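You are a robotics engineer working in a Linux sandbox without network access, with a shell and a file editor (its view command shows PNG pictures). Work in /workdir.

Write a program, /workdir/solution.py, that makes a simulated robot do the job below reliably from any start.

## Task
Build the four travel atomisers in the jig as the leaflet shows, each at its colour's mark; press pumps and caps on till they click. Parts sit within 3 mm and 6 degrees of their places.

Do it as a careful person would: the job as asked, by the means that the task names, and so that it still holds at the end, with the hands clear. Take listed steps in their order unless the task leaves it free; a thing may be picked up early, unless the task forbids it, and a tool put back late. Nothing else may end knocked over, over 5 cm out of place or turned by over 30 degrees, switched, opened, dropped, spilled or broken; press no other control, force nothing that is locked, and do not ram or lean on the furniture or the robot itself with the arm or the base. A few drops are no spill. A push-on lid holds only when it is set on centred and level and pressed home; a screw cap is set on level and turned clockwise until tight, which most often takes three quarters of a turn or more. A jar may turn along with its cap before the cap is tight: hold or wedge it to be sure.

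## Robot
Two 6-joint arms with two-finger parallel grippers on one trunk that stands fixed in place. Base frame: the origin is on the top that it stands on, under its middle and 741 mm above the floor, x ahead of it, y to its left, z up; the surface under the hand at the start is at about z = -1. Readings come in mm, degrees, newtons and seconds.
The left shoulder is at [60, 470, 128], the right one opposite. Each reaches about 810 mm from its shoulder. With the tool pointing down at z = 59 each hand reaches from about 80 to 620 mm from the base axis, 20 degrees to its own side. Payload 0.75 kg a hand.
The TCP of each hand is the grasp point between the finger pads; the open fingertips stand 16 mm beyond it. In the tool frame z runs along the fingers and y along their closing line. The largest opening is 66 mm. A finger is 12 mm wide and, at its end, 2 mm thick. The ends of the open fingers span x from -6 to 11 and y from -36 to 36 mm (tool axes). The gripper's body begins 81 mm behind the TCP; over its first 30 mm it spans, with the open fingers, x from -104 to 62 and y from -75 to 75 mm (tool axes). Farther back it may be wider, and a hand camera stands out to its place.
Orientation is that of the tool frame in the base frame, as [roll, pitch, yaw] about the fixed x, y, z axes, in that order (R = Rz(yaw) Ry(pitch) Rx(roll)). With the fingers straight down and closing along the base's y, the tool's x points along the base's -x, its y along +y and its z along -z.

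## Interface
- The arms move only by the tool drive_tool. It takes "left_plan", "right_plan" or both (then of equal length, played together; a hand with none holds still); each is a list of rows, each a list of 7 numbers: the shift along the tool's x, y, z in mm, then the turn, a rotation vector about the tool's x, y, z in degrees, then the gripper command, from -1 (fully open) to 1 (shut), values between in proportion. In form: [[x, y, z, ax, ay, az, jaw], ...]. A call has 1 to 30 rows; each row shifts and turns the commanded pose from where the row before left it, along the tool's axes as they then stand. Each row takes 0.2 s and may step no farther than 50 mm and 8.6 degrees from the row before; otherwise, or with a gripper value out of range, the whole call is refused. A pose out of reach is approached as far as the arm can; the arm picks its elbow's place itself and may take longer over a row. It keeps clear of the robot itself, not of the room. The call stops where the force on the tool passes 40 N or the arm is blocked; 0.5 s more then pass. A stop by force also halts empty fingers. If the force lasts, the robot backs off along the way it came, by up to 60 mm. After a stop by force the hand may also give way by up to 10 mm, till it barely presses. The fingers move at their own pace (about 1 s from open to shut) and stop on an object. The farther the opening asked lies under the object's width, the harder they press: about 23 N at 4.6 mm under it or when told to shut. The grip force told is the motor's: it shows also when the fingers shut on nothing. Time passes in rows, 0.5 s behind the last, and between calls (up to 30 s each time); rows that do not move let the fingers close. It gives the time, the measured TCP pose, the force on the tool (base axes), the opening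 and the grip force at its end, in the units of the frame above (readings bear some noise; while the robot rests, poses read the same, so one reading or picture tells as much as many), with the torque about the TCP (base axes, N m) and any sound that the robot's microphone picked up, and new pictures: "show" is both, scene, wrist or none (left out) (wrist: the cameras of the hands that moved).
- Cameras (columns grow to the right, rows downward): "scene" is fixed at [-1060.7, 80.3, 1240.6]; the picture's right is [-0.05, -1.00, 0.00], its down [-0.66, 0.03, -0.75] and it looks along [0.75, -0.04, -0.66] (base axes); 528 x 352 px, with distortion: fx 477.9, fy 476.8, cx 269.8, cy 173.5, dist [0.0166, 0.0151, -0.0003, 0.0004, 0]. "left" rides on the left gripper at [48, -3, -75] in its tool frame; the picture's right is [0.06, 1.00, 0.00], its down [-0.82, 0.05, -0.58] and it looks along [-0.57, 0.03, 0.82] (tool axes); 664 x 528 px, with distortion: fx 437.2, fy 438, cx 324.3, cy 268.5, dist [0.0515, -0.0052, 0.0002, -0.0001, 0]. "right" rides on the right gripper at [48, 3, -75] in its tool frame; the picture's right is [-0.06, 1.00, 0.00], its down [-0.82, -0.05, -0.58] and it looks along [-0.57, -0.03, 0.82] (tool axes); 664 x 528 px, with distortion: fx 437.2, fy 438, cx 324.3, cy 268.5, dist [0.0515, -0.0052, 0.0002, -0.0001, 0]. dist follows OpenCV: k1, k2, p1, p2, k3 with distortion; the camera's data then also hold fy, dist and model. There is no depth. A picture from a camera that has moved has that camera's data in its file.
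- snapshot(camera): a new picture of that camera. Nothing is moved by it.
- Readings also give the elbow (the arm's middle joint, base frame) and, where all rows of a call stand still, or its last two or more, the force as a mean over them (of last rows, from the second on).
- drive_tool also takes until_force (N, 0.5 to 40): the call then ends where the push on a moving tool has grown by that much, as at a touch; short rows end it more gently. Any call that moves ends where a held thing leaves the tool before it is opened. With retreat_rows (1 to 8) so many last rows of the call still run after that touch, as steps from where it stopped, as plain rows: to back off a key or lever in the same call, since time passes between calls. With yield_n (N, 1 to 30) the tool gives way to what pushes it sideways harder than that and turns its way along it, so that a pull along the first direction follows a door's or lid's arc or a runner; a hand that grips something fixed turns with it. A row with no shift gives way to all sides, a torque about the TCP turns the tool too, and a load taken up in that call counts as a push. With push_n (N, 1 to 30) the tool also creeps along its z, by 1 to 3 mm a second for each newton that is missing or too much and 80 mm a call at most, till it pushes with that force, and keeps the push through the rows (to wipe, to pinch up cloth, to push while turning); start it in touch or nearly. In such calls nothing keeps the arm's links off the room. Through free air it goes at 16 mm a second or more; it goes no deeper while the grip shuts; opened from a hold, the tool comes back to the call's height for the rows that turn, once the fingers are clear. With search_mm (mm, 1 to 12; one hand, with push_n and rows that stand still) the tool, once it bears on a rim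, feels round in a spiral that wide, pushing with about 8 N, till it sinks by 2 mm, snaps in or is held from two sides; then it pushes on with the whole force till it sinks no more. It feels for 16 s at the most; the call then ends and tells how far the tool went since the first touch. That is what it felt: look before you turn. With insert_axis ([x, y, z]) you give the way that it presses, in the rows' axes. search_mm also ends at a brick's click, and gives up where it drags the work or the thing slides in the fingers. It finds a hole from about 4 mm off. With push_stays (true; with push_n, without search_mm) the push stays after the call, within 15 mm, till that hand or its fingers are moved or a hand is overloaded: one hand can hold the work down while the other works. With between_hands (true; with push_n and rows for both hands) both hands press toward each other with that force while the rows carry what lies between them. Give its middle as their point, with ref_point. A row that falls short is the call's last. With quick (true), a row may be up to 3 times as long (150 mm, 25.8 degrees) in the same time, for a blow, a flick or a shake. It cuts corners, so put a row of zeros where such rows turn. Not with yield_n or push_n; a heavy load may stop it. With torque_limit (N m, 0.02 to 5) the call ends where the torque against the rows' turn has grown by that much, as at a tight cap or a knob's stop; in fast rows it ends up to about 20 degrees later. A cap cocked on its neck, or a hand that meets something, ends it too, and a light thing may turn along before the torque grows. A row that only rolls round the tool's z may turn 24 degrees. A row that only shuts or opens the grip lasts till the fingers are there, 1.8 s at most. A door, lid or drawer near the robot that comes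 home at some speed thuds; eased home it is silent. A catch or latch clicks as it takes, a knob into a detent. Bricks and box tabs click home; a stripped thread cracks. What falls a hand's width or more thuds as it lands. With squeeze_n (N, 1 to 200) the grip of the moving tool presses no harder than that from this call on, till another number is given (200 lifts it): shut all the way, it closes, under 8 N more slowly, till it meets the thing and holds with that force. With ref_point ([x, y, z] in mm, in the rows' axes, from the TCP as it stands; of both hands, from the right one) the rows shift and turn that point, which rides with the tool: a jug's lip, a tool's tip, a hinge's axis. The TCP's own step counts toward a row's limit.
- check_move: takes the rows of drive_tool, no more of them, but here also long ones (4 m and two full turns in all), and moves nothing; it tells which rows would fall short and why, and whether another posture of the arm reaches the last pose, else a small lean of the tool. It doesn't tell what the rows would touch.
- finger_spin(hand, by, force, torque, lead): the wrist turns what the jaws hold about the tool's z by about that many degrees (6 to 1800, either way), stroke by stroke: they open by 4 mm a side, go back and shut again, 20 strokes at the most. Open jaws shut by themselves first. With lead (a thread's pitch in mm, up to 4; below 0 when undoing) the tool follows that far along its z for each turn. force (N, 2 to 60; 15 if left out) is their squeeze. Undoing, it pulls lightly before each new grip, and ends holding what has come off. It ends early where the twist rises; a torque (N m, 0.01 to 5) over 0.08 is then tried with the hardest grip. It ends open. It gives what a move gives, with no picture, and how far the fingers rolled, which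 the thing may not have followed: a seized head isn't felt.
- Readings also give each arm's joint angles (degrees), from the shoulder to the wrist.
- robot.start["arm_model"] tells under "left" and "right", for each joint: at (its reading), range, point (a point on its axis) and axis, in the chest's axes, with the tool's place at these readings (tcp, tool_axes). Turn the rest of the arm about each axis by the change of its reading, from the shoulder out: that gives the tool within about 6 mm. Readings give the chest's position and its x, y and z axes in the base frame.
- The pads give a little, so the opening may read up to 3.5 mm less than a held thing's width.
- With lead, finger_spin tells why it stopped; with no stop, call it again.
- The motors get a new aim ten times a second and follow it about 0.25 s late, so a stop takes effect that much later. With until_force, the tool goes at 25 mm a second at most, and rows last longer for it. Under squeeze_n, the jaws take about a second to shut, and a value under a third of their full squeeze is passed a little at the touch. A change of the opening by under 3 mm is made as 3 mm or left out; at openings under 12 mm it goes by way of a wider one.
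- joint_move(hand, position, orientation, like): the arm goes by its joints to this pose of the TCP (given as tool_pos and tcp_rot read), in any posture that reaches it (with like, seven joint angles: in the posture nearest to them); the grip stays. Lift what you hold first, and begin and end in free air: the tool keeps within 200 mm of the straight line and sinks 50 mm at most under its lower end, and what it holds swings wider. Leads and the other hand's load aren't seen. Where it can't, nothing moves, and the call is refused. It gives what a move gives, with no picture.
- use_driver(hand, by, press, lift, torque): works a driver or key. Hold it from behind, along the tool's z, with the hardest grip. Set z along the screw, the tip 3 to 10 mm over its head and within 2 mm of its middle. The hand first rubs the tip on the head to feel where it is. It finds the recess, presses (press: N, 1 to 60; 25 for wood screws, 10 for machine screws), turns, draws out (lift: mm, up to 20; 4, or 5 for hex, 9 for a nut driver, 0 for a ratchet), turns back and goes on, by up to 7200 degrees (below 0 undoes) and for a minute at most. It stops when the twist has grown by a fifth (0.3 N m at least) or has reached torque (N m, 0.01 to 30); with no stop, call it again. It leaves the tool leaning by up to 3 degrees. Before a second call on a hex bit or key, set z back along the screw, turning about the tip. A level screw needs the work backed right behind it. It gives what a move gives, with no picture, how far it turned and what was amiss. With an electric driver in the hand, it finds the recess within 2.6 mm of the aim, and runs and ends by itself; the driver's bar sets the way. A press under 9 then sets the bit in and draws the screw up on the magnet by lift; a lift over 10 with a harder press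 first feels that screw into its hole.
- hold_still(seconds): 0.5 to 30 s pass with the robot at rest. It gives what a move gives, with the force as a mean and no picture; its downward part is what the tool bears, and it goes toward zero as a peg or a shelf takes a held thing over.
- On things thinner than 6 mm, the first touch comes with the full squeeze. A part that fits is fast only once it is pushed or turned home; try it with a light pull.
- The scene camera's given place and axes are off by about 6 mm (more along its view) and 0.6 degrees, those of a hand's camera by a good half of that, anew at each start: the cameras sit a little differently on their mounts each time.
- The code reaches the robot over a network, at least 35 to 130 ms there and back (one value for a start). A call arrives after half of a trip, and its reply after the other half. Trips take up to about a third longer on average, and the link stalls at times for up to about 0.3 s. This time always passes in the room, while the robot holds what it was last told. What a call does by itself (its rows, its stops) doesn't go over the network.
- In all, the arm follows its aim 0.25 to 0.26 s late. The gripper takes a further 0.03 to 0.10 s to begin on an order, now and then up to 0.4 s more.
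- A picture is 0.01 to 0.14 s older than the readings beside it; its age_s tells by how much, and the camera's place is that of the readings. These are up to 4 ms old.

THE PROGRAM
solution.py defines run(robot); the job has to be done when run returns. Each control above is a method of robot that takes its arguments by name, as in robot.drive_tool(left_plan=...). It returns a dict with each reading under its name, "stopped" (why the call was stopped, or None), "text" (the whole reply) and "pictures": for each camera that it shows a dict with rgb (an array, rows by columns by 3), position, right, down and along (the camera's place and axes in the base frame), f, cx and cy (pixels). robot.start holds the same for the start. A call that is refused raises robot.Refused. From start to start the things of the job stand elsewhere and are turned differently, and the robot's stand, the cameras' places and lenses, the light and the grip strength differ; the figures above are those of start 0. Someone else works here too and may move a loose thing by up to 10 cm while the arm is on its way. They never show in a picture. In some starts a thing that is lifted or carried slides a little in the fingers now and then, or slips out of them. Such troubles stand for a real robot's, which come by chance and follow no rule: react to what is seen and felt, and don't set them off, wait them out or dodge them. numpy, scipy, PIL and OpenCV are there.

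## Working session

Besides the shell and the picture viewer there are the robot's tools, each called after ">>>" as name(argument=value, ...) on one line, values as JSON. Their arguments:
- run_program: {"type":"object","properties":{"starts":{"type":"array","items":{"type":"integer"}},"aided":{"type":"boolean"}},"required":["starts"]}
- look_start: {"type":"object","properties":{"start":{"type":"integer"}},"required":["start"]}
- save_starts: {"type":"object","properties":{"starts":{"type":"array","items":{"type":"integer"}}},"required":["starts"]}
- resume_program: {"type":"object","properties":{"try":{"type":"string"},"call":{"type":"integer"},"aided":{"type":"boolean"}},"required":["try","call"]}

Start 0 reads:
time_s: 0.0
left_tool_pos: [375.0, 308.4, 256.2]
left_tcp_rot: [179.8, -0.6, 180.0]
left_wrist_force: [-0.2, -0.3, 0.3]
left_ft_torque: [0.01, 0.05, 0.01]
left_grip_width: 66.0
left_grasp_force: 0.1
left_joint angles: [27.1, -0.4, 0.0, 85.2, 0.1, 95.9, 27.1]
left_elbow: [110.8, 444.0, 428.0]
right_tool_pos: [341.5, -94.2, 214.5]
right_tcp_rot: [-179.4, -0.5, 180.0]
right_wrist_force: [0.7, 0.5, 0.3]
right_ft_torque: [-0.03, -0.05, 0.01]
right_grip_width: 66.0
right_grasp_force: 0.1
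right_joint angles: [53.1, 23.5, 0.0, 59.8, 0.1, 97.4, 53.0]
right_elbow: [164.1, -330.9, 378.8]
chest position: [-0.1, 0.0, 128.0]
chest axes: [[1.0, -0.0004, 0.0], [0.0004, 1.0, 0.0], [0.0, 0.0, 1.0]]
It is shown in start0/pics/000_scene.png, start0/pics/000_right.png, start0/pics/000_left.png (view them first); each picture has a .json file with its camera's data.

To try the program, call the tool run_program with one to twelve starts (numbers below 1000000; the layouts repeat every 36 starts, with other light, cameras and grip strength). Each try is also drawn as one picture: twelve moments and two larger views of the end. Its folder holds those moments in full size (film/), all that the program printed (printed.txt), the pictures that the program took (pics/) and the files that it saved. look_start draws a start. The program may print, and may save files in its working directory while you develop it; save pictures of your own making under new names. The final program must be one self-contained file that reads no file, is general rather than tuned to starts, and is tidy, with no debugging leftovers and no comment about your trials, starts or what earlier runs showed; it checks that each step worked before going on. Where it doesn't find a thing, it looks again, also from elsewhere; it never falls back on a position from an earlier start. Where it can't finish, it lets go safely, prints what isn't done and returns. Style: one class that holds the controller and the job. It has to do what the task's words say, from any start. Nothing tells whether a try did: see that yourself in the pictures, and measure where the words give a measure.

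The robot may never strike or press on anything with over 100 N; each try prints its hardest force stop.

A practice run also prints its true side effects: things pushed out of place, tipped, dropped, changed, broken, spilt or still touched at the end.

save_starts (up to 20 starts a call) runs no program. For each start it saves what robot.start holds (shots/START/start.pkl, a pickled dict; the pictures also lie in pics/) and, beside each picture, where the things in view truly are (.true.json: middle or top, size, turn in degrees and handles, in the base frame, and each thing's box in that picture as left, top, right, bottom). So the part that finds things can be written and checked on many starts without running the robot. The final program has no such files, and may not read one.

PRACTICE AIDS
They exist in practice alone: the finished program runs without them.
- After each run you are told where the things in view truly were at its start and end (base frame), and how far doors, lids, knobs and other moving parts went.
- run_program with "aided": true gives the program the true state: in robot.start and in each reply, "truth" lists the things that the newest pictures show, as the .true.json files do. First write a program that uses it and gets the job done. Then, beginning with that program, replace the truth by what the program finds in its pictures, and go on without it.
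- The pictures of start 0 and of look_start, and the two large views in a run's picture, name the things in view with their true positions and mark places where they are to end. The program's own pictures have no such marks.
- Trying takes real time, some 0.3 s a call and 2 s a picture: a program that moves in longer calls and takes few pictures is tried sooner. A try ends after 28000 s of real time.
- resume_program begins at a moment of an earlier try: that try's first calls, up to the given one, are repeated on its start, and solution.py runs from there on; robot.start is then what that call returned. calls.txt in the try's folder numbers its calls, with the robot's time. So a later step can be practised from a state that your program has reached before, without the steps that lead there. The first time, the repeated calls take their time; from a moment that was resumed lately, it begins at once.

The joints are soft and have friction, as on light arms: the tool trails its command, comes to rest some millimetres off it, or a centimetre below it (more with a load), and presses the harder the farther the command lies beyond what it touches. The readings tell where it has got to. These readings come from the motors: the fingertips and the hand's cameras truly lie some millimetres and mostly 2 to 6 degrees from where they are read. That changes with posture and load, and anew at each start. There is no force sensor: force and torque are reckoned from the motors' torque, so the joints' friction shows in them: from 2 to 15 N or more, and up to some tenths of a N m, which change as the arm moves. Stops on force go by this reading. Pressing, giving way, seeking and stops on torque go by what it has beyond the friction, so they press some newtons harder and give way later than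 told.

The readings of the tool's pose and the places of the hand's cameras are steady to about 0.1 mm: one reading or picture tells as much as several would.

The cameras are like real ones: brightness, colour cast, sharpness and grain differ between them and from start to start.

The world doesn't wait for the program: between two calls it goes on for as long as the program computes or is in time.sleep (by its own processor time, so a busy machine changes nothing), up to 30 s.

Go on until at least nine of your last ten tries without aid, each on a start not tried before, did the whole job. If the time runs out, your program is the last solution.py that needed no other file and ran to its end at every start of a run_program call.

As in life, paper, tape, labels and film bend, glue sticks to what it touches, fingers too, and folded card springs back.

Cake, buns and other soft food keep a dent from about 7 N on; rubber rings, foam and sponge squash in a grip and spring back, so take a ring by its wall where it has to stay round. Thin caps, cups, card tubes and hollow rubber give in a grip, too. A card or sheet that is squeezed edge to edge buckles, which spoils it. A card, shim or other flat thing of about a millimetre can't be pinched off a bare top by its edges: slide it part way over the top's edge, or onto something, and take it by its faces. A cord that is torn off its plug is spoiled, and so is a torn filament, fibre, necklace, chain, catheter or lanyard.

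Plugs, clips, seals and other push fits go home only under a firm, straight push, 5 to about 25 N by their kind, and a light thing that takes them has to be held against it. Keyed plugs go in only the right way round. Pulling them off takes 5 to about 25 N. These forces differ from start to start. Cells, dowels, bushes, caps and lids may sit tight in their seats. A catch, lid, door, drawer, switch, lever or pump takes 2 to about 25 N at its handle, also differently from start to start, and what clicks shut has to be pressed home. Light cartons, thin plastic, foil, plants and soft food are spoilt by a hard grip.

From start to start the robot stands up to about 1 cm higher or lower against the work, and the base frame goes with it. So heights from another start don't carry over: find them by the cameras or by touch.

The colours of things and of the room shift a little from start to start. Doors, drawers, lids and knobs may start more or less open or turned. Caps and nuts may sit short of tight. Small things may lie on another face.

```bash
cd /workdir; ls -laR . | head -50; cat start0/pics/*.json; nproc; free -g; python3 -c "import cv2, scipy, numpy; print(cv2.__version__, scipy.__version__, numpy.__version__)"
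```

```text
.:
total 16
drwxr-xr-x  4 agent agent 4096 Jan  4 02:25 .
drwxr-xr-x 22 root  root  4096 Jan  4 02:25 ..
drwxr-xr-x  2 agent agent 4096 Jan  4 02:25 pics
drwxr-xr-x  3 agent agent 4096 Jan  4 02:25 start0

./pics:
total 8
drwxr-xr-x 2 agent agent 4096 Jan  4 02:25 .
drwxr-xr-x 4 agent agent 4096 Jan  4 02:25 ..

./start0:
total 12
drwxr-xr-x 3 agent agent 4096 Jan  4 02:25 .
drwxr-xr-x 4 agent agent 4096 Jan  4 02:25 ..
drwxr-xr-x 2 agent agent 4096 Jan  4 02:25 pics

./start0/pics:
total 1020
drwxr-xr-x 2 agent agent   4096 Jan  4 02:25 .
drwxr-xr-x 3 agent agent   4096 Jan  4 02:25 ..
-rw-r--r-- 1 agent agent    273 Jan  1  1970 000_left.json
-rw-r--r-- 1 agent agent 349285 Jan  1  1970 000_left.png
-rw-r--r-- 1 agent agent    275 Jan  1  1970 000_right.json
-rw-r--r-- 1 agent agent 399411 Jan  1  1970 000_right.png
-rw-r--r-- 1 agent agent    276 Jan  1  1970 000_scene.json
-rw-r--r-- 1 agent agent 267679 Jan  1  1970 000_scene.png
{"position": [327.5, 305.4, 331.1], "right": [-0.0587, 0.9982, 0.0043], "down": [0.8227, 0.046, 0.5667], "along": [0.5655, 0.0367, -0.8239], "f": 437.2, "cx": 324.3, "cy": 268.5, "fy": 438.0, "dist": [0.0515, -0.0052, 0.0002, -0.0001, 0], "model": "radial", "age_s": 0.019}{"position": [293.9, -91.0, 290.1], "right": [0.0594, 0.9982, -0.011], "down": [0.8217, -0.0425, 0.5684], "along": [0.5669, -0.0429, -0.8226], "f": 437.2, "cx": 324.3, "cy": 268.5, "fy": 438.0, "dist": [0.0515, -0.0052, 0.0002, -0.0001, 0], "model": "radial", "age_s": 0.021}{"position": [-1060.7, 80.3, 1240.6], "right": [-0.0509, -0.9987, 0.0], "down": [-0.6553, 0.0334, -0.7547], "along": [0.7537, -0.0384, -0.6561], "f": 477.9, "cx": 269.8, "cy": 173.5, "fy": 476.8, "dist": [0.0166, 0.0151, -0.0003, 0.0004, 0], "model": "radial", "age_s": 0.069}2
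               total        used        free      shared  buff/cache   available
Mem:               3           0           3           0           0           3
Swap:              0           0           0
4.12.0 1.16.1 2.3.5
```

View /workdir/start0/pics/000_scene.png

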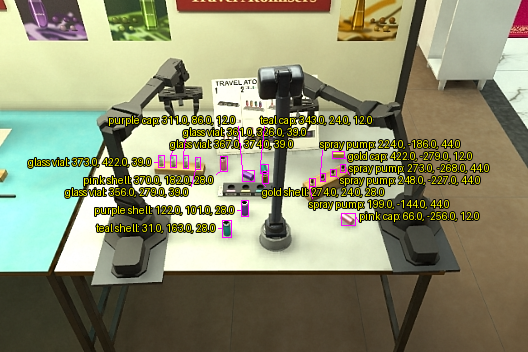

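View /workdir/start0/pics/000_right.png

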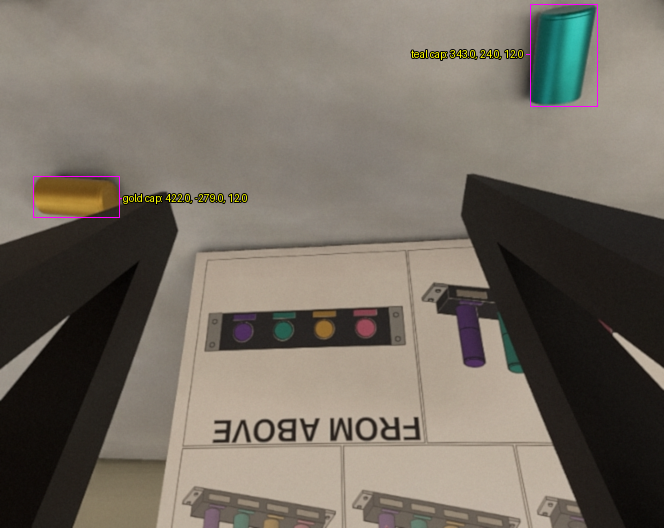

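View /workdir/start0/pics/000_left.png

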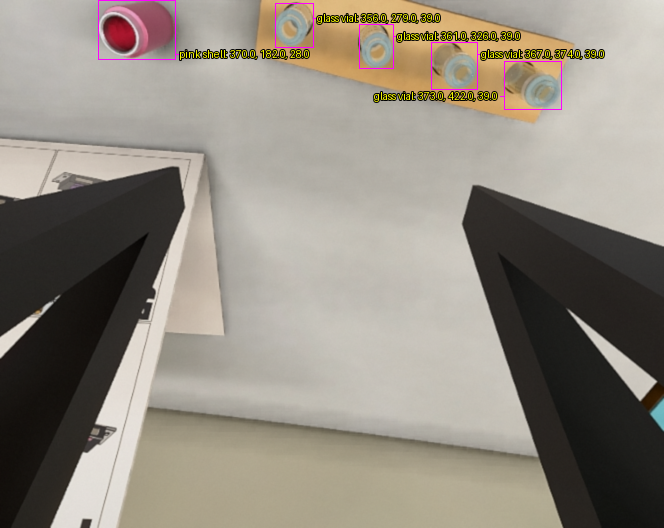

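>>> save_starts(starts=[0,1,2,3,4,5,6,7,8,9,10,11,12,13,14,15,16,17,18,19])

```text
shots/0: start.pkl, pics/000_scene.true.json, pics/000_right.true.json, pics/000_left.true.json
shots/1: start.pkl, pics/000_scene.true.json, pics/000_right.true.json, pics/000_left.true.json
shots/2: start.pkl, pics/000_scene.true.json, pics/000_right.true.json, pics/000_left.true.json
shots/3: start.pkl, pics/000_scene.true.json, pics/000_right.true.json, pics/000_left.true.json
shots/4: start.pkl, pics/000_scene.true.json, pics/000_right.true.json, pics/000_left.true.json
shots/5: start.pkl, pics/000_scene.true.json, pics/000_right.true.json, pics/000_left.true.json
shots/6: start.pkl, pics/000_scene.true.json, pics/000_right.true.json, pics/000_left.true.json
shots/7: start.pkl, pics/000_scene.true.json, pics/000_right.true.json, pics/000_left.true.json
shots/8: start.pkl, pics/000_scene.true.json, pics/000_right.true.json, pics/000_left.true.json
shots/9: start.pkl, pics/000_scene.true.json, pics/000_right.true.json, pics/000_left.true.json
shots/10: start.pkl, pics/000_scene.true.json, pics/000_right.true.json, pics/000_left.true.json
shots/11: start.pkl, pics/000_scene.true.json, pics/000_right.true.json, pics/000_left.true.json
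shots/12: start.pkl, pics/000_scene.true.json, pics/000_right.true.json, pics/000_left.true.json
shots/13: start.pkl, pics/000_scene.true.json, pics/000_right.true.json, pics/000_left.true.json
shots/14: start.pkl, pics/000_scene.true.json, pics/000_right.true.json, pics/000_left.true.json
shots/15: start.pkl, pics/000_scene.true.json, pics/000_right.true.json, pics/000_left.true.json
shots/16: start.pkl, pics/000_scene.true.json, pics/000_right.true.json, pics/000_left.true.json
shots/17: start.pkl, pics/000_scene.true.json, pics/000_right.true.json, pics/000_left.true.json
shots/18: start.pkl, pics/000_scene.true.json, pics/000_right.true.json, pics/000_left.true.json
shots/19: start.pkl, pics/000_scene.true.json, pics/000_right.true.json, pics/000_left.true.json
```

>>> save_starts(starts=[20,21,22,23,24,25,26,27,28,29,30,31,32,33,34,35])

```text
shots/20: start.pkl, pics/000_scene.true.json, pics/000_right.true.json, pics/000_left.true.json
shots/21: start.pkl, pics/000_scene.true.json, pics/000_right.true.json, pics/000_left.true.json
shots/22: start.pkl, pics/000_scene.true.json, pics/000_right.true.json, pics/000_left.true.json
shots/23: start.pkl, pics/000_scene.true.json, pics/000_right.true.json, pics/000_left.true.json
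shots/24: start.pkl, pics/000_scene.true.json, pics/000_right.true.json, pics/000_left.true.json
shots/25: start.pkl, pics/000_scene.true.json, pics/000_right.true.json, pics/000_left.true.json
shots/26: start.pkl, pics/000_scene.true.json, pics/000_right.true.json, pics/000_left.true.json
shots/27: start.pkl, pics/000_scene.true.json, pics/000_right.true.json, pics/000_left.true.json
shots/28: start.pkl, pics/000_scene.true.json, pics/000_right.true.json, pics/000_left.true.json
shots/29: start.pkl, pics/000_scene.true.json, pics/000_right.true.json, pics/000_left.true.json
shots/30: start.pkl, pics/000_scene.true.json, pics/000_right.true.json, pics/000_left.true.json
shots/31: start.pkl, pics/000_scene.true.json, pics/000_right.true.json, pics/000_left.true.json
shots/32: start.pkl, pics/000_scene.true.json, pics/000_right.true.json, pics/000_left.true.json
shots/33: start.pkl, pics/000_scene.true.json, pics/000_right.true.json, pics/000_left.true.json
shots/34: start.pkl, pics/000_scene.true.json, pics/000_right.true.json, pics/000_left.true.json
shots/35: start.pkl, pics/000_scene.true.json, pics/000_right.true.json, pics/000_left.true.json
```

>>> look_start(start=1)

```text
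time_s: 0.0
left_tool_pos: [333.9, 120.1, 263.8]
left_tcp_rot: [179.3, -0.5, 180.0]
left_wrist_force: [-0.3, -0.9, 0.7]
left_ft_torque: [0.02, -0.06, 0.01]
left_grip_width: 66.0
left_grasp_force: 0.1
left_joint angles: [52.0, 19.6, 0.0, 56.4, 0.0, 104.9, 51.9]
left_elbow: [155.9, 347.1, 390.9]
right_tool_pos: [323.6, -144.8, 270.5]
right_tcp_rot: [-179.5, -0.3, 180.0]
right_wrist_force: [0.2, 0.6, -0.5]
right_ft_torque: [0.03, 0.03, 0.0]
right_grip_width: 66.0
right_grasp_force: 0.1
right_joint angles: [51.0, 13.4, 0.0, 64.3, -0.1, 102.9, 51.0]
right_elbow: [140.0, -371.1, 405.9]
chest position: [-0.1, 0.0, 128.0]
chest axes: [[1.0, 0.0004, 0.0], [-0.0004, 1.0, 0.0], [0.0, 0.0, 1.0]]
pictures: runs/003_start1/pics/000_scene.png, runs/003_start1/pics/000_right.png, runs/003_start1/pics/000_left.png
```

```bash
cd /workdir; ls -R shots/0; cat shots/0/pics/000_scene.true.json; echo; cat shots/0/pics/000_left.true.json; python3 -c "
import pickle
d=pickle.load(open('shots/0/start.pkl','rb'))
for k,v in d.items():
    if k!='pictures': print(k,':',v)
for k,v in d['pictures'].items(): print(k,{a:(b if a!='rgb' else b.shape) for a,b in v.items()})
"
```

```text
shots/0:
pics
start.pkl

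shots/0/pics:
000_left.json
000_left.png
000_left.true.json
000_right.json
000_right.png
000_right.true.json
000_scene.json
000_scene.png
000_scene.true.json
{"time_s": 0.0, "things": [{"name": "pink shell", "centre": [370.0, 182.0, 28.0], "size": [26.0, 26.0, 58.0], "yaw": -75.0, "tilt": 0, "foot_top_z": [-1.0, 57.0], "box": [220, 156, 227, 171]}, {"name": "glass vial", "centre": [373.0, 422.0, 39.0], "size": [17.0, 17.0, 70.0], "yaw": -97.0, "tilt": 0, "foot_top_z": [4.0, 74.0], "box": [158, 155, 164, 167]}, {"name": "gold shell", "centre": [274.0, 24.0, 28.0], "size": [26.0, 26.0, 58.0], "yaw": 26.0, "tilt": 0, "foot_top_z": [-1.0, 57.0], "box": [262, 171, 268, 183]}, {"name": "glass vial", "centre": [367.0, 374.0, 39.0], "size": [17.0, 17.0, 70.0], "yaw": -97.0, "tilt": 0, "foot_top_z": [4.0, 74.0], "box": [170, 155, 176, 167]}, {"name": "teal shell", "centre": [31.0, 163.0, 28.0], "size": [26.0, 26.0, 58.0], "yaw": -152.0, "tilt": 0, "foot_top_z": [-1.0, 57.0], "box": [222, 220, 231, 237]}, {"name": "glass vial", "centre": [361.0, 326.0, 39.0], "size": [17.0, 17.0, 70.0], "yaw": -97.0, "tilt": 0, "foot_top_z": [4.0, 74.0], "box": [183, 155, 188, 168]}, {"name": "purple shell", "centre": [122.0, 101.0, 28.0], "size": [26.0, 26.0, 58.0], "yaw": -63.0, "tilt": 0, "foot_top_z": [-1.0, 57.0], "box": [241, 200, 248, 216]}, {"name": "glass vial", "centre": [356.0, 279.0, 39.0], "size": [17.0, 17.0, 70.0], "yaw": -97.0, "tilt": 0, "foot_top_z": [4.0, 74.0], "box": [195, 157, 200, 169]}, {"name": "spray pump", "centre": [199.0, -144.0, 44.0], "size": [18.0, 18.0, 78.0], "yaw": -59.0, "tilt": 0, "foot_top_z": [5.0, 83.0], "box": [309, 178, 315, 186]}, {"name": "pink cap", "centre": [66.0, -256.0, 12.0], "size": [26.0, 26.0, 44.0], "yaw": -15.0, "tilt": 90, "foot_top_z": [-1.0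, 25.0], "box": [341, 213, 355, 225]}, {"name": "spray pump", "centre": [224.0, -186.0, 44.0], "size": [18.0, 18.0, 78.0], "yaw": -59.0, "tilt": 0, "foot_top_z": [5.0, 83.0], "box": [320, 173, 325, 181]}, {"name": "gold cap", "centre": [422.0, -279.0, 12.0], "size": [26.0, 26.0, 44.0], "yaw": -151.0, "tilt": 90, "foot_top_z": [-1.0, 25.0], "box": [332, 151, 344, 158]}, {"name": "spray pump", "centre": [248.0, -227.0, 44.0], "size": [18.0, 18.0, 78.0], "yaw": -59.0, "tilt": 0, "foot_top_z": [5.0, 83.0], "box": [330, 169, 336, 176]}, {"name": "teal cap", "centre": [343.0, 24.0, 12.0], "size": [26.0, 26.0, 44.0], "yaw": -49.0, "tilt": 90, "foot_top_z": [-1.0, 25.0], "box": [260, 164, 268, 173]}, {"name": "spray pump", "centre": [273.0, -268.0, 44.0], "size": [18.0, 18.0, 78.0], "yaw": -59.0, "tilt": 0, "foot_top_z": [5.0, 83.0], "box": [340, 164, 345, 172]}, {"name": "purple cap", "centre": [311.0, 86.0, 12.0], "size": [26.0, 26.0, 44.0], "yaw": -4.0, "tilt": 90, "foot_top_z": [-1.0, 25.0], "box": [242, 170, 254, 181]}]}
{"time_s": 0.0, "things": [{"name": "pink shell", "centre": [370.0, 182.0, 28.0], "size": [26.0, 26.0, 58.0], "yaw": -75.0, "tilt": 0, "foot_top_z": [-1.0, 57.0], "box": [98, 0, 175, 59]}, {"name": "glass vial", "centre": [373.0, 422.0, 39.0], "size": [17.0, 17.0, 70.0], "yaw": -97.0, "tilt": 0, "foot_top_z": [4.0, 74.0], "box": [504, 61, 561, 109]}, {"name": "gold shell", "centre": [274.0, 24.0, 28.0], "size": [26.0, 26.0, 58.0], "yaw": 26.0, "tilt": 0, "foot_top_z": [-1.0, 57.0]}, {"name": "glass vial", "centre": [367.0, 374.0, 39.0], "size": [17.0, 17.0, 70.0], "yaw": -97.0, "tilt": 0, "foot_top_z": [4.0, 74.0], "box": [431, 42, 477, 89]}, {"name": "teal shell", "centre": [31.0, 163.0, 28.0], "size": [26.0, 26.0, 58.0], "yaw": -152.0, "tilt": 0, "foot_top_z":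 [-1.0, 57.0]}, {"name": "glass vial", "centre": [361.0, 326.0, 39.0], "size": [17.0, 17.0, 70.0], "yaw": -97.0, "tilt": 0, "foot_top_z": [4.0, 74.0], "box": [359, 24, 393, 68]}, {"name": "purple shell", "centre": [122.0, 101.0, 28.0], "size": [26.0, 26.0, 58.0], "yaw": -63.0, "tilt": 0, "foot_top_z": [-1.0, 57.0]}, {"name": "glass vial", "centre": [356.0, 279.0, 39.0], "size": [17.0, 17.0, 70.0], "yaw": -97.0, "tilt": 0, "foot_top_z": [4.0, 74.0], "box": [275, 3, 313, 47]}, {"name": "spray pump", "centre": [199.0, -144.0, 44.0], "size": [18.0, 18.0, 78.0], "yaw": -59.0, "tilt": 0, "foot_top_z": [5.0, 83.0]}, {"name": "pink cap", "centre": [66.0, -256.0, 12.0], "size": [26.0, 26.0, 44.0], "yaw": -15.0, "tilt": 90, "foot_top_z": [-1.0, 25.0]}, {"name": "spray pump", "centre": [224.0, -186.0, 44.0], "size": [18.0, 18.0, 78.0], "yaw": -59.0, "tilt": 0, "foot_top_z": [5.0, 83.0]}, {"name": "gold cap", "centre": [422.0, -279.0, 12.0], "size": [26.0, 26.0, 44.0], "yaw": -151.0, "tilt": 90, "foot_top_z": [-1.0, 25.0]}, {"name": "spray pump", "centre": [248.0, -227.0, 44.0], "size": [18.0, 18.0, 78.0], "yaw": -59.0, "tilt": 0, "foot_top_z": [5.0, 83.0]}, {"name": "teal cap", "centre": [343.0, 24.0, 12.0], "size": [26.0, 26.0, 44.0], "yaw": -49.0, "tilt": 90, "foot_top_z": [-1.0, 25.0]}, {"name": "spray pump", "centre": [273.0, -268.0, 44.0], "size": [18.0, 18.0, 78.0], "yaw": -59.0, "tilt": 0, "foot_top_z": [5.0, 83.0]}, {"name": "purple cap", "centre": [311.0, 86.0, 12.0], "size": [26.0, 26.0, 44.0], "yaw": -4.0, "tilt": 90, "foot_top_z": [-1.0, 25.0]}]}stopped : None
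text : time_s: 0.0
left_tool_pos: [375.0, 308.4, 256.2]
left_tcp_rot: [179.8, -0.6, 180.0]
left_wrist_force: [-0.2, -0.3, 0.3]
left_ft_torque: [0.01, 0.05, 0.01]
left_grip_width: 66.0
left_grasp_force: 0.1
left_joint angles: [27.1, -0.4, 0.0, 85.2, 0.1, 95.9, 27.1]
left_elbow: [110.8, 444.0, 428.0]
right_tool_pos: [341.5, -94.2, 214.5]
right_tcp_rot: [-179.4, -0.5, 180.0]
right_wrist_force: [0.7, 0.5, 0.3]
right_ft_torque: [-0.03, -0.05, 0.01]
right_grip_width: 66.0
right_grasp_force: 0.1
right_joint angles: [53.1, 23.5, 0.0, 59.8, 0.1, 97.4, 53.0]
right_elbow: [164.1, -330.9, 378.8]
chest position: [-0.1, 0.0, 128.0]
chest axes: [[1.0, -0.0004, 0.0], [0.0004, 1.0, 0.0], [0.0, 0.0, 1.0]]
time_s : 0.0
left_tool_pos : [375.0, 308.4, 256.2]
left_tcp_rot : [179.8, -0.6, 180.0]
left_wrist_force : [-0.2, -0.3, 0.3]
left_ft_torque : [0.01, 0.05, 0.01]
left_grip_width : 66.0
left_grasp_force : 0.1
left_joint angles : [27.1, -0.4, 0.0, 85.2, 0.1, 95.9, 27.1]
left_elbow : [110.8, 444.0, 428.0]
right_tool_pos : [341.5, -94.2, 214.5]
right_tcp_rot : [-179.4, -0.5, 180.0]
right_wrist_force : [0.7, 0.5, 0.3]
right_ft_torque : [-0.03, -0.05, 0.01]
right_grip_width : 66.0
right_grasp_force : 0.1
right_joint angles : [53.1, 23.5, 0.0, 59.8, 0.1, 97.4, 53.0]
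right_elbow : [164.1, -330.9, 378.8]
chest position : [-0.1, 0.0, 128.0]
chest axes : [[1.0, -0.0004, 0.0], [0.0004, 1.0, 0.0], [0.0, 0.0, 1.0]]
arm_model : {'left': {'at': [27.12, -0.42, 0.0, 85.17, 0.08, 95.93, 27.06], 'range': [[-175.0, 175.0], [-104.0, 70.0], [0.0, 0.0], [2.0, 178.0], [-175.0, 175.0], [-105.0, 126.0], [-175.0, 175.0]], 'point': [[60.0, 470.0, -48.0], [60.0, 470.0, 0.0], [60.0, 470.0, 0.0], [111.0, 443.9, 300.5], [288.3, 353.1, 318.8], [376.9, 307.7, 327.9], [375.8, 308.1, 223.2]], 'axis': [[0.0, 0.0, -1.0], [0.4559, 0.89, 0.0], [0.0, 0.0, 0.0], [0.4559, 0.89, 0.0], [-0.8863, 0.454, -0.0916], [0.456, 0.89, -0.0013], [0.0112, -0.0043, 0.9999]], 'slides': [False, False, False, False, False, False, False], 'tcp': [374.8, 308.5, 128.2], 'tool_axes': [[-0.9999, 0.0004, 0.0104], [0.0004, 1.0, 0.0042], [-0.0104, 0.0043, -0.9999]]}, 'right': {'at': [53.12, 23.51, 0.0, 59.81, 0.09, 97.44, 53.02], 'range': [[-175.0, 175.0], [-104.0, 70.0], [0.0, 0.0], [2.0, 178.0], [-175.0, 175.0], [-105.0, 126.0], [-175.0, 175.0]], 'point': [[60.0, -470.0, -48.0], [60.0, -470.0, 0.0], [60.0, -470.0, 0.0], [164.6, -330.6, 251.4], [283.8, -171.7, 274.6], [343.5, -92.3, 286.3], [342.5, -93.3, 181.5]], 'axis': [[0.0, 0.0, 1.0], [-0.7998, 0.6002, 0.0], [0.0, 0.0, 0.0], [-0.7998, 0.6002, 0.0], [0.5961, 0.7944, 0.1163], [-0.8, 0.6001, 0.0016], [-0.0093, -0.0097, -0.9999]], 'slides': [False, False, False, False, False, False, False], 'tcp': [341.7, -94.2, 86.5], 'tool_axes': [[-1.0, -0.001, 0.0085], [-0.001, 1.0, -0.0097], [-0.0085, -0.0097, -0.9999]]}}
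scene {'position': array([-1060.7,    80.3,  1240.6]), 'right': array([-0.0509, -0.9987,  0.    ]), 'down': array([-0.6553,  0.0334, -0.7547]), 'along': array([ 0.7537, -0.0384, -0.6561]), 'f': 477.9, 'cx': 269.8, 'cy': 173.5, 'fy': 476.8, 'dist': array([ 0.0166,  0.0151, -0.0003,  0.0004,  0.    ]), 'model': 'radial', 'age_s': 0.069, 'rgb': (352, 528, 3)}
right {'position': array([293.9, -91. , 290.1]), 'right': array([ 0.0594,  0.9982, -0.011 ]), 'down': array([ 0.8217, -0.0425,  0.5684]), 'along': array([ 0.5669, -0.0429, -0.8226]), 'f': 437.2, 'cx': 324.3, 'cy': 268.5, 'fy': 438.0, 'dist': array([ 0.0515, -0.0052,  0.0002, -0.0001,  0.    ]), 'model': 'radial', 'age_s': 0.021, 'rgb': (528, 664, 3)}
left {'position': array([327.5, 305.4, 331.1]), 'right': array([-0.0587,  0.9982,  0.0043]), 'down': array([0.8227, 0.046 , 0.5667]), 'along': array([ 0.5655,  0.0367, -0.8239]), 'f': 437.2, 'cx': 324.3, 'cy': 268.5, 'fy': 438.0, 'dist': array([ 0.0515, -0.0052,  0.0002, -0.0001,  0.    ]), 'model': 'radial', 'age_s': 0.019, 'rgb': (528, 664, 3)}
```

View /workdir/runs/003_start1/pics/000_scene.png

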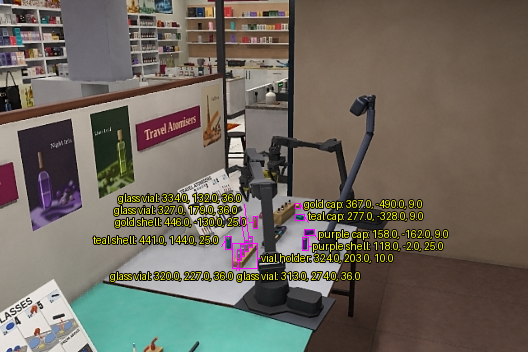

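View /workdir/runs/003_start1/pics/000_left.png

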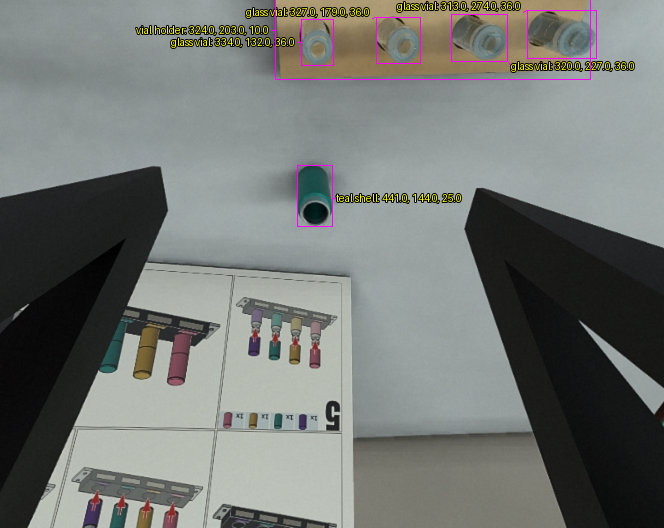

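```bash
cd /workdir; mkdir -p dev; cat > dev/mont.py <<'E'
import pickle, json, numpy as np, cv2
for part in range(3):
    ims=[]
    for s in range(part*12,part*12+12):
        d=pickle.load(open(f'shots/{s}/start.pkl','rb'))
        im=d['pictures']['scene']['rgb'][:,:,::-1].copy()
        im=cv2.resize(im,(528,352))
        cv2.putText(im,str(s),(5,25),0,1,(0,0,255),2)
        ims.append(im)
    cv2.imwrite(f'dev/scenes{part}.png',np.vstack([np.hstack(ims[i*3:i*3+3]) for i in range(4)]))
for s in range(36):
    d=pickle.load(open(f'shots/{s}/start.pkl','rb'))
    th={}
    for c in ['scene','left','right']:
        for t in json.load(open(f'shots/{s}/pics/000_{c}.true.json'))['things']:
            th[(t['name'],tuple(t.get('centre',t.get('top',[]))))]=t
    print(s,d['pictures']['scene']['position'],d['pictures']['scene']['rgb'].shape,d['pictures']['left']['rgb'].shape,d['pictures']['left']['f'],len(th),sorted(set(k[0] for k in th if not any(w in k[0] for w in ['shell','cap','glass vial','spray pump']))))
E
python3 dev/mont.py
```

```text
0 [-1060.7    80.3  1240.6] (352, 528, 3) (528, 664, 3) 437.2 16 []
1 [-637.9 1905.3  975. ] (352, 528, 3) (528, 664, 3) 437.2 16 ['vial holder']
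2 [-1232.9   346.6   644.3] (352, 528, 3) (528, 664, 3) 437.2 16 []
3 [-1136.6   388.1   604.4] (352, 528, 3) (528, 664, 3) 437.2 16 []
4 [-916.2  153.   798.8] (352, 528, 3) (528, 664, 3) 437.2 16 []
5 [-1138.    98.   775.] (352, 528, 3) (528, 664, 3) 437.2 16 []
6 [-1043.9   494.8  1242.8] (352, 528, 3) (528, 664, 3) 437.2 16 ['vial holder']
7 [-646.8  426.7 1065.7] (352, 528, 3) (528, 664, 3) 437.2 16 []
8 [-973.5  884.5 1401.1] (352, 528, 3) (528, 664, 3) 437.2 16 ['vial holder']
9 [  67.2 1337.6 1404.3] (352, 528, 3) (528, 664, 3) 437.2 14 ['leaflet', 'pump holder', 'vial holder']
10 [-705.1  329.9  796.2] (352, 528, 3) (528, 664, 3) 437.2 16 ['leaflet', 'pump holder']
11 [-90.2   6.1 647. ] (352, 528, 3) (528, 664, 3) 437.2 16 []
12 [-1026.5   141.9   743.3] (352, 528, 3) (528, 664, 3) 437.2 16 []
13 [-529.   131.  1562.8] (352, 528, 3) (528, 664, 3) 437.2 16 []
14 [-623.1  821.9  889.4] (352, 528, 3) (528, 664, 3) 437.2 16 []
15 [-1050.3   -61.4  1602. ] (352, 528, 3) (528, 664, 3) 437.2 16 ['leaflet']
16 [-318.2  626.2  944.5] (352, 528, 3) (528, 664, 3) 437.2 16 ['pump holder', 'vial holder']
17 [-1173.3   -46.3   879.7] (352, 528, 3) (528, 664, 3) 437.2 16 []
18 [-1047.7   155.2   659.1] (352, 528, 3) (528, 664, 3) 437.2 16 []
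19 [-92.4  -7.9 645. ] (352, 528, 3) (528, 664, 3) 437.2 16 []
20 [-583.  1078.7  673.4] (352, 528, 3) (528, 664, 3) 437.2 16 ['leaflet', 'pump holder']
21 [-1155.    545.1  1416.5] (352, 528, 3) (528, 664, 3) 437.2 16 []
22 [-678.   344.6  731. ] (352, 528, 3) (528, 664, 3) 437.2 16 []
23 [-394.3  638.2  767.1] (352, 528, 3) (528, 664, 3) 437.2 16 ['pump holder', 'vial holder']
24 [-916.3   95.4 1199.6] (352, 528, 3) (528, 664, 3) 437.2 16 []
25 [-532.1 1035.3  642.8] (352, 528, 3) (528, 664, 3) 437.2 16 ['pump holder']
26 [-347.3 1918.7 1081.2] (352, 528, 3) (528, 664, 3) 437.2 15 ['leaflet', 'pump holder', 'vial holder']
27 [-1173.2   -62.9   991.8] (352, 528, 3) (528, 664, 3) 437.2 16 []
28 [-789.1  489.4  578.7] (352, 528, 3) (528, 664, 3) 437.2 16 []
29 [-480.6  445.3  668.3] (352, 528, 3) (528, 664, 3) 437.2 16 ['pump holder']
30 [-180.5  875.2  615.7] (352, 528, 3) (528, 664, 3) 437.2 16 []
31 [-823.5  247.2 1266.5] (352, 528, 3) (528, 664, 3) 437.2 16 []
32 [-549.3  481.1  620. ] (352, 528, 3) (528, 664, 3) 437.2 16 []
33 [-574.8  338.7 1062.1] (352, 528, 3) (528, 664, 3) 437.2 16 ['pump holder']
34 [-517.2  364.9  984.6] (352, 528, 3) (528, 664, 3) 437.2 16 []
35 [-457.6  438.7 1080.7] (352, 528, 3) (528, 664, 3) 437.2 16 ['vial holder']
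```

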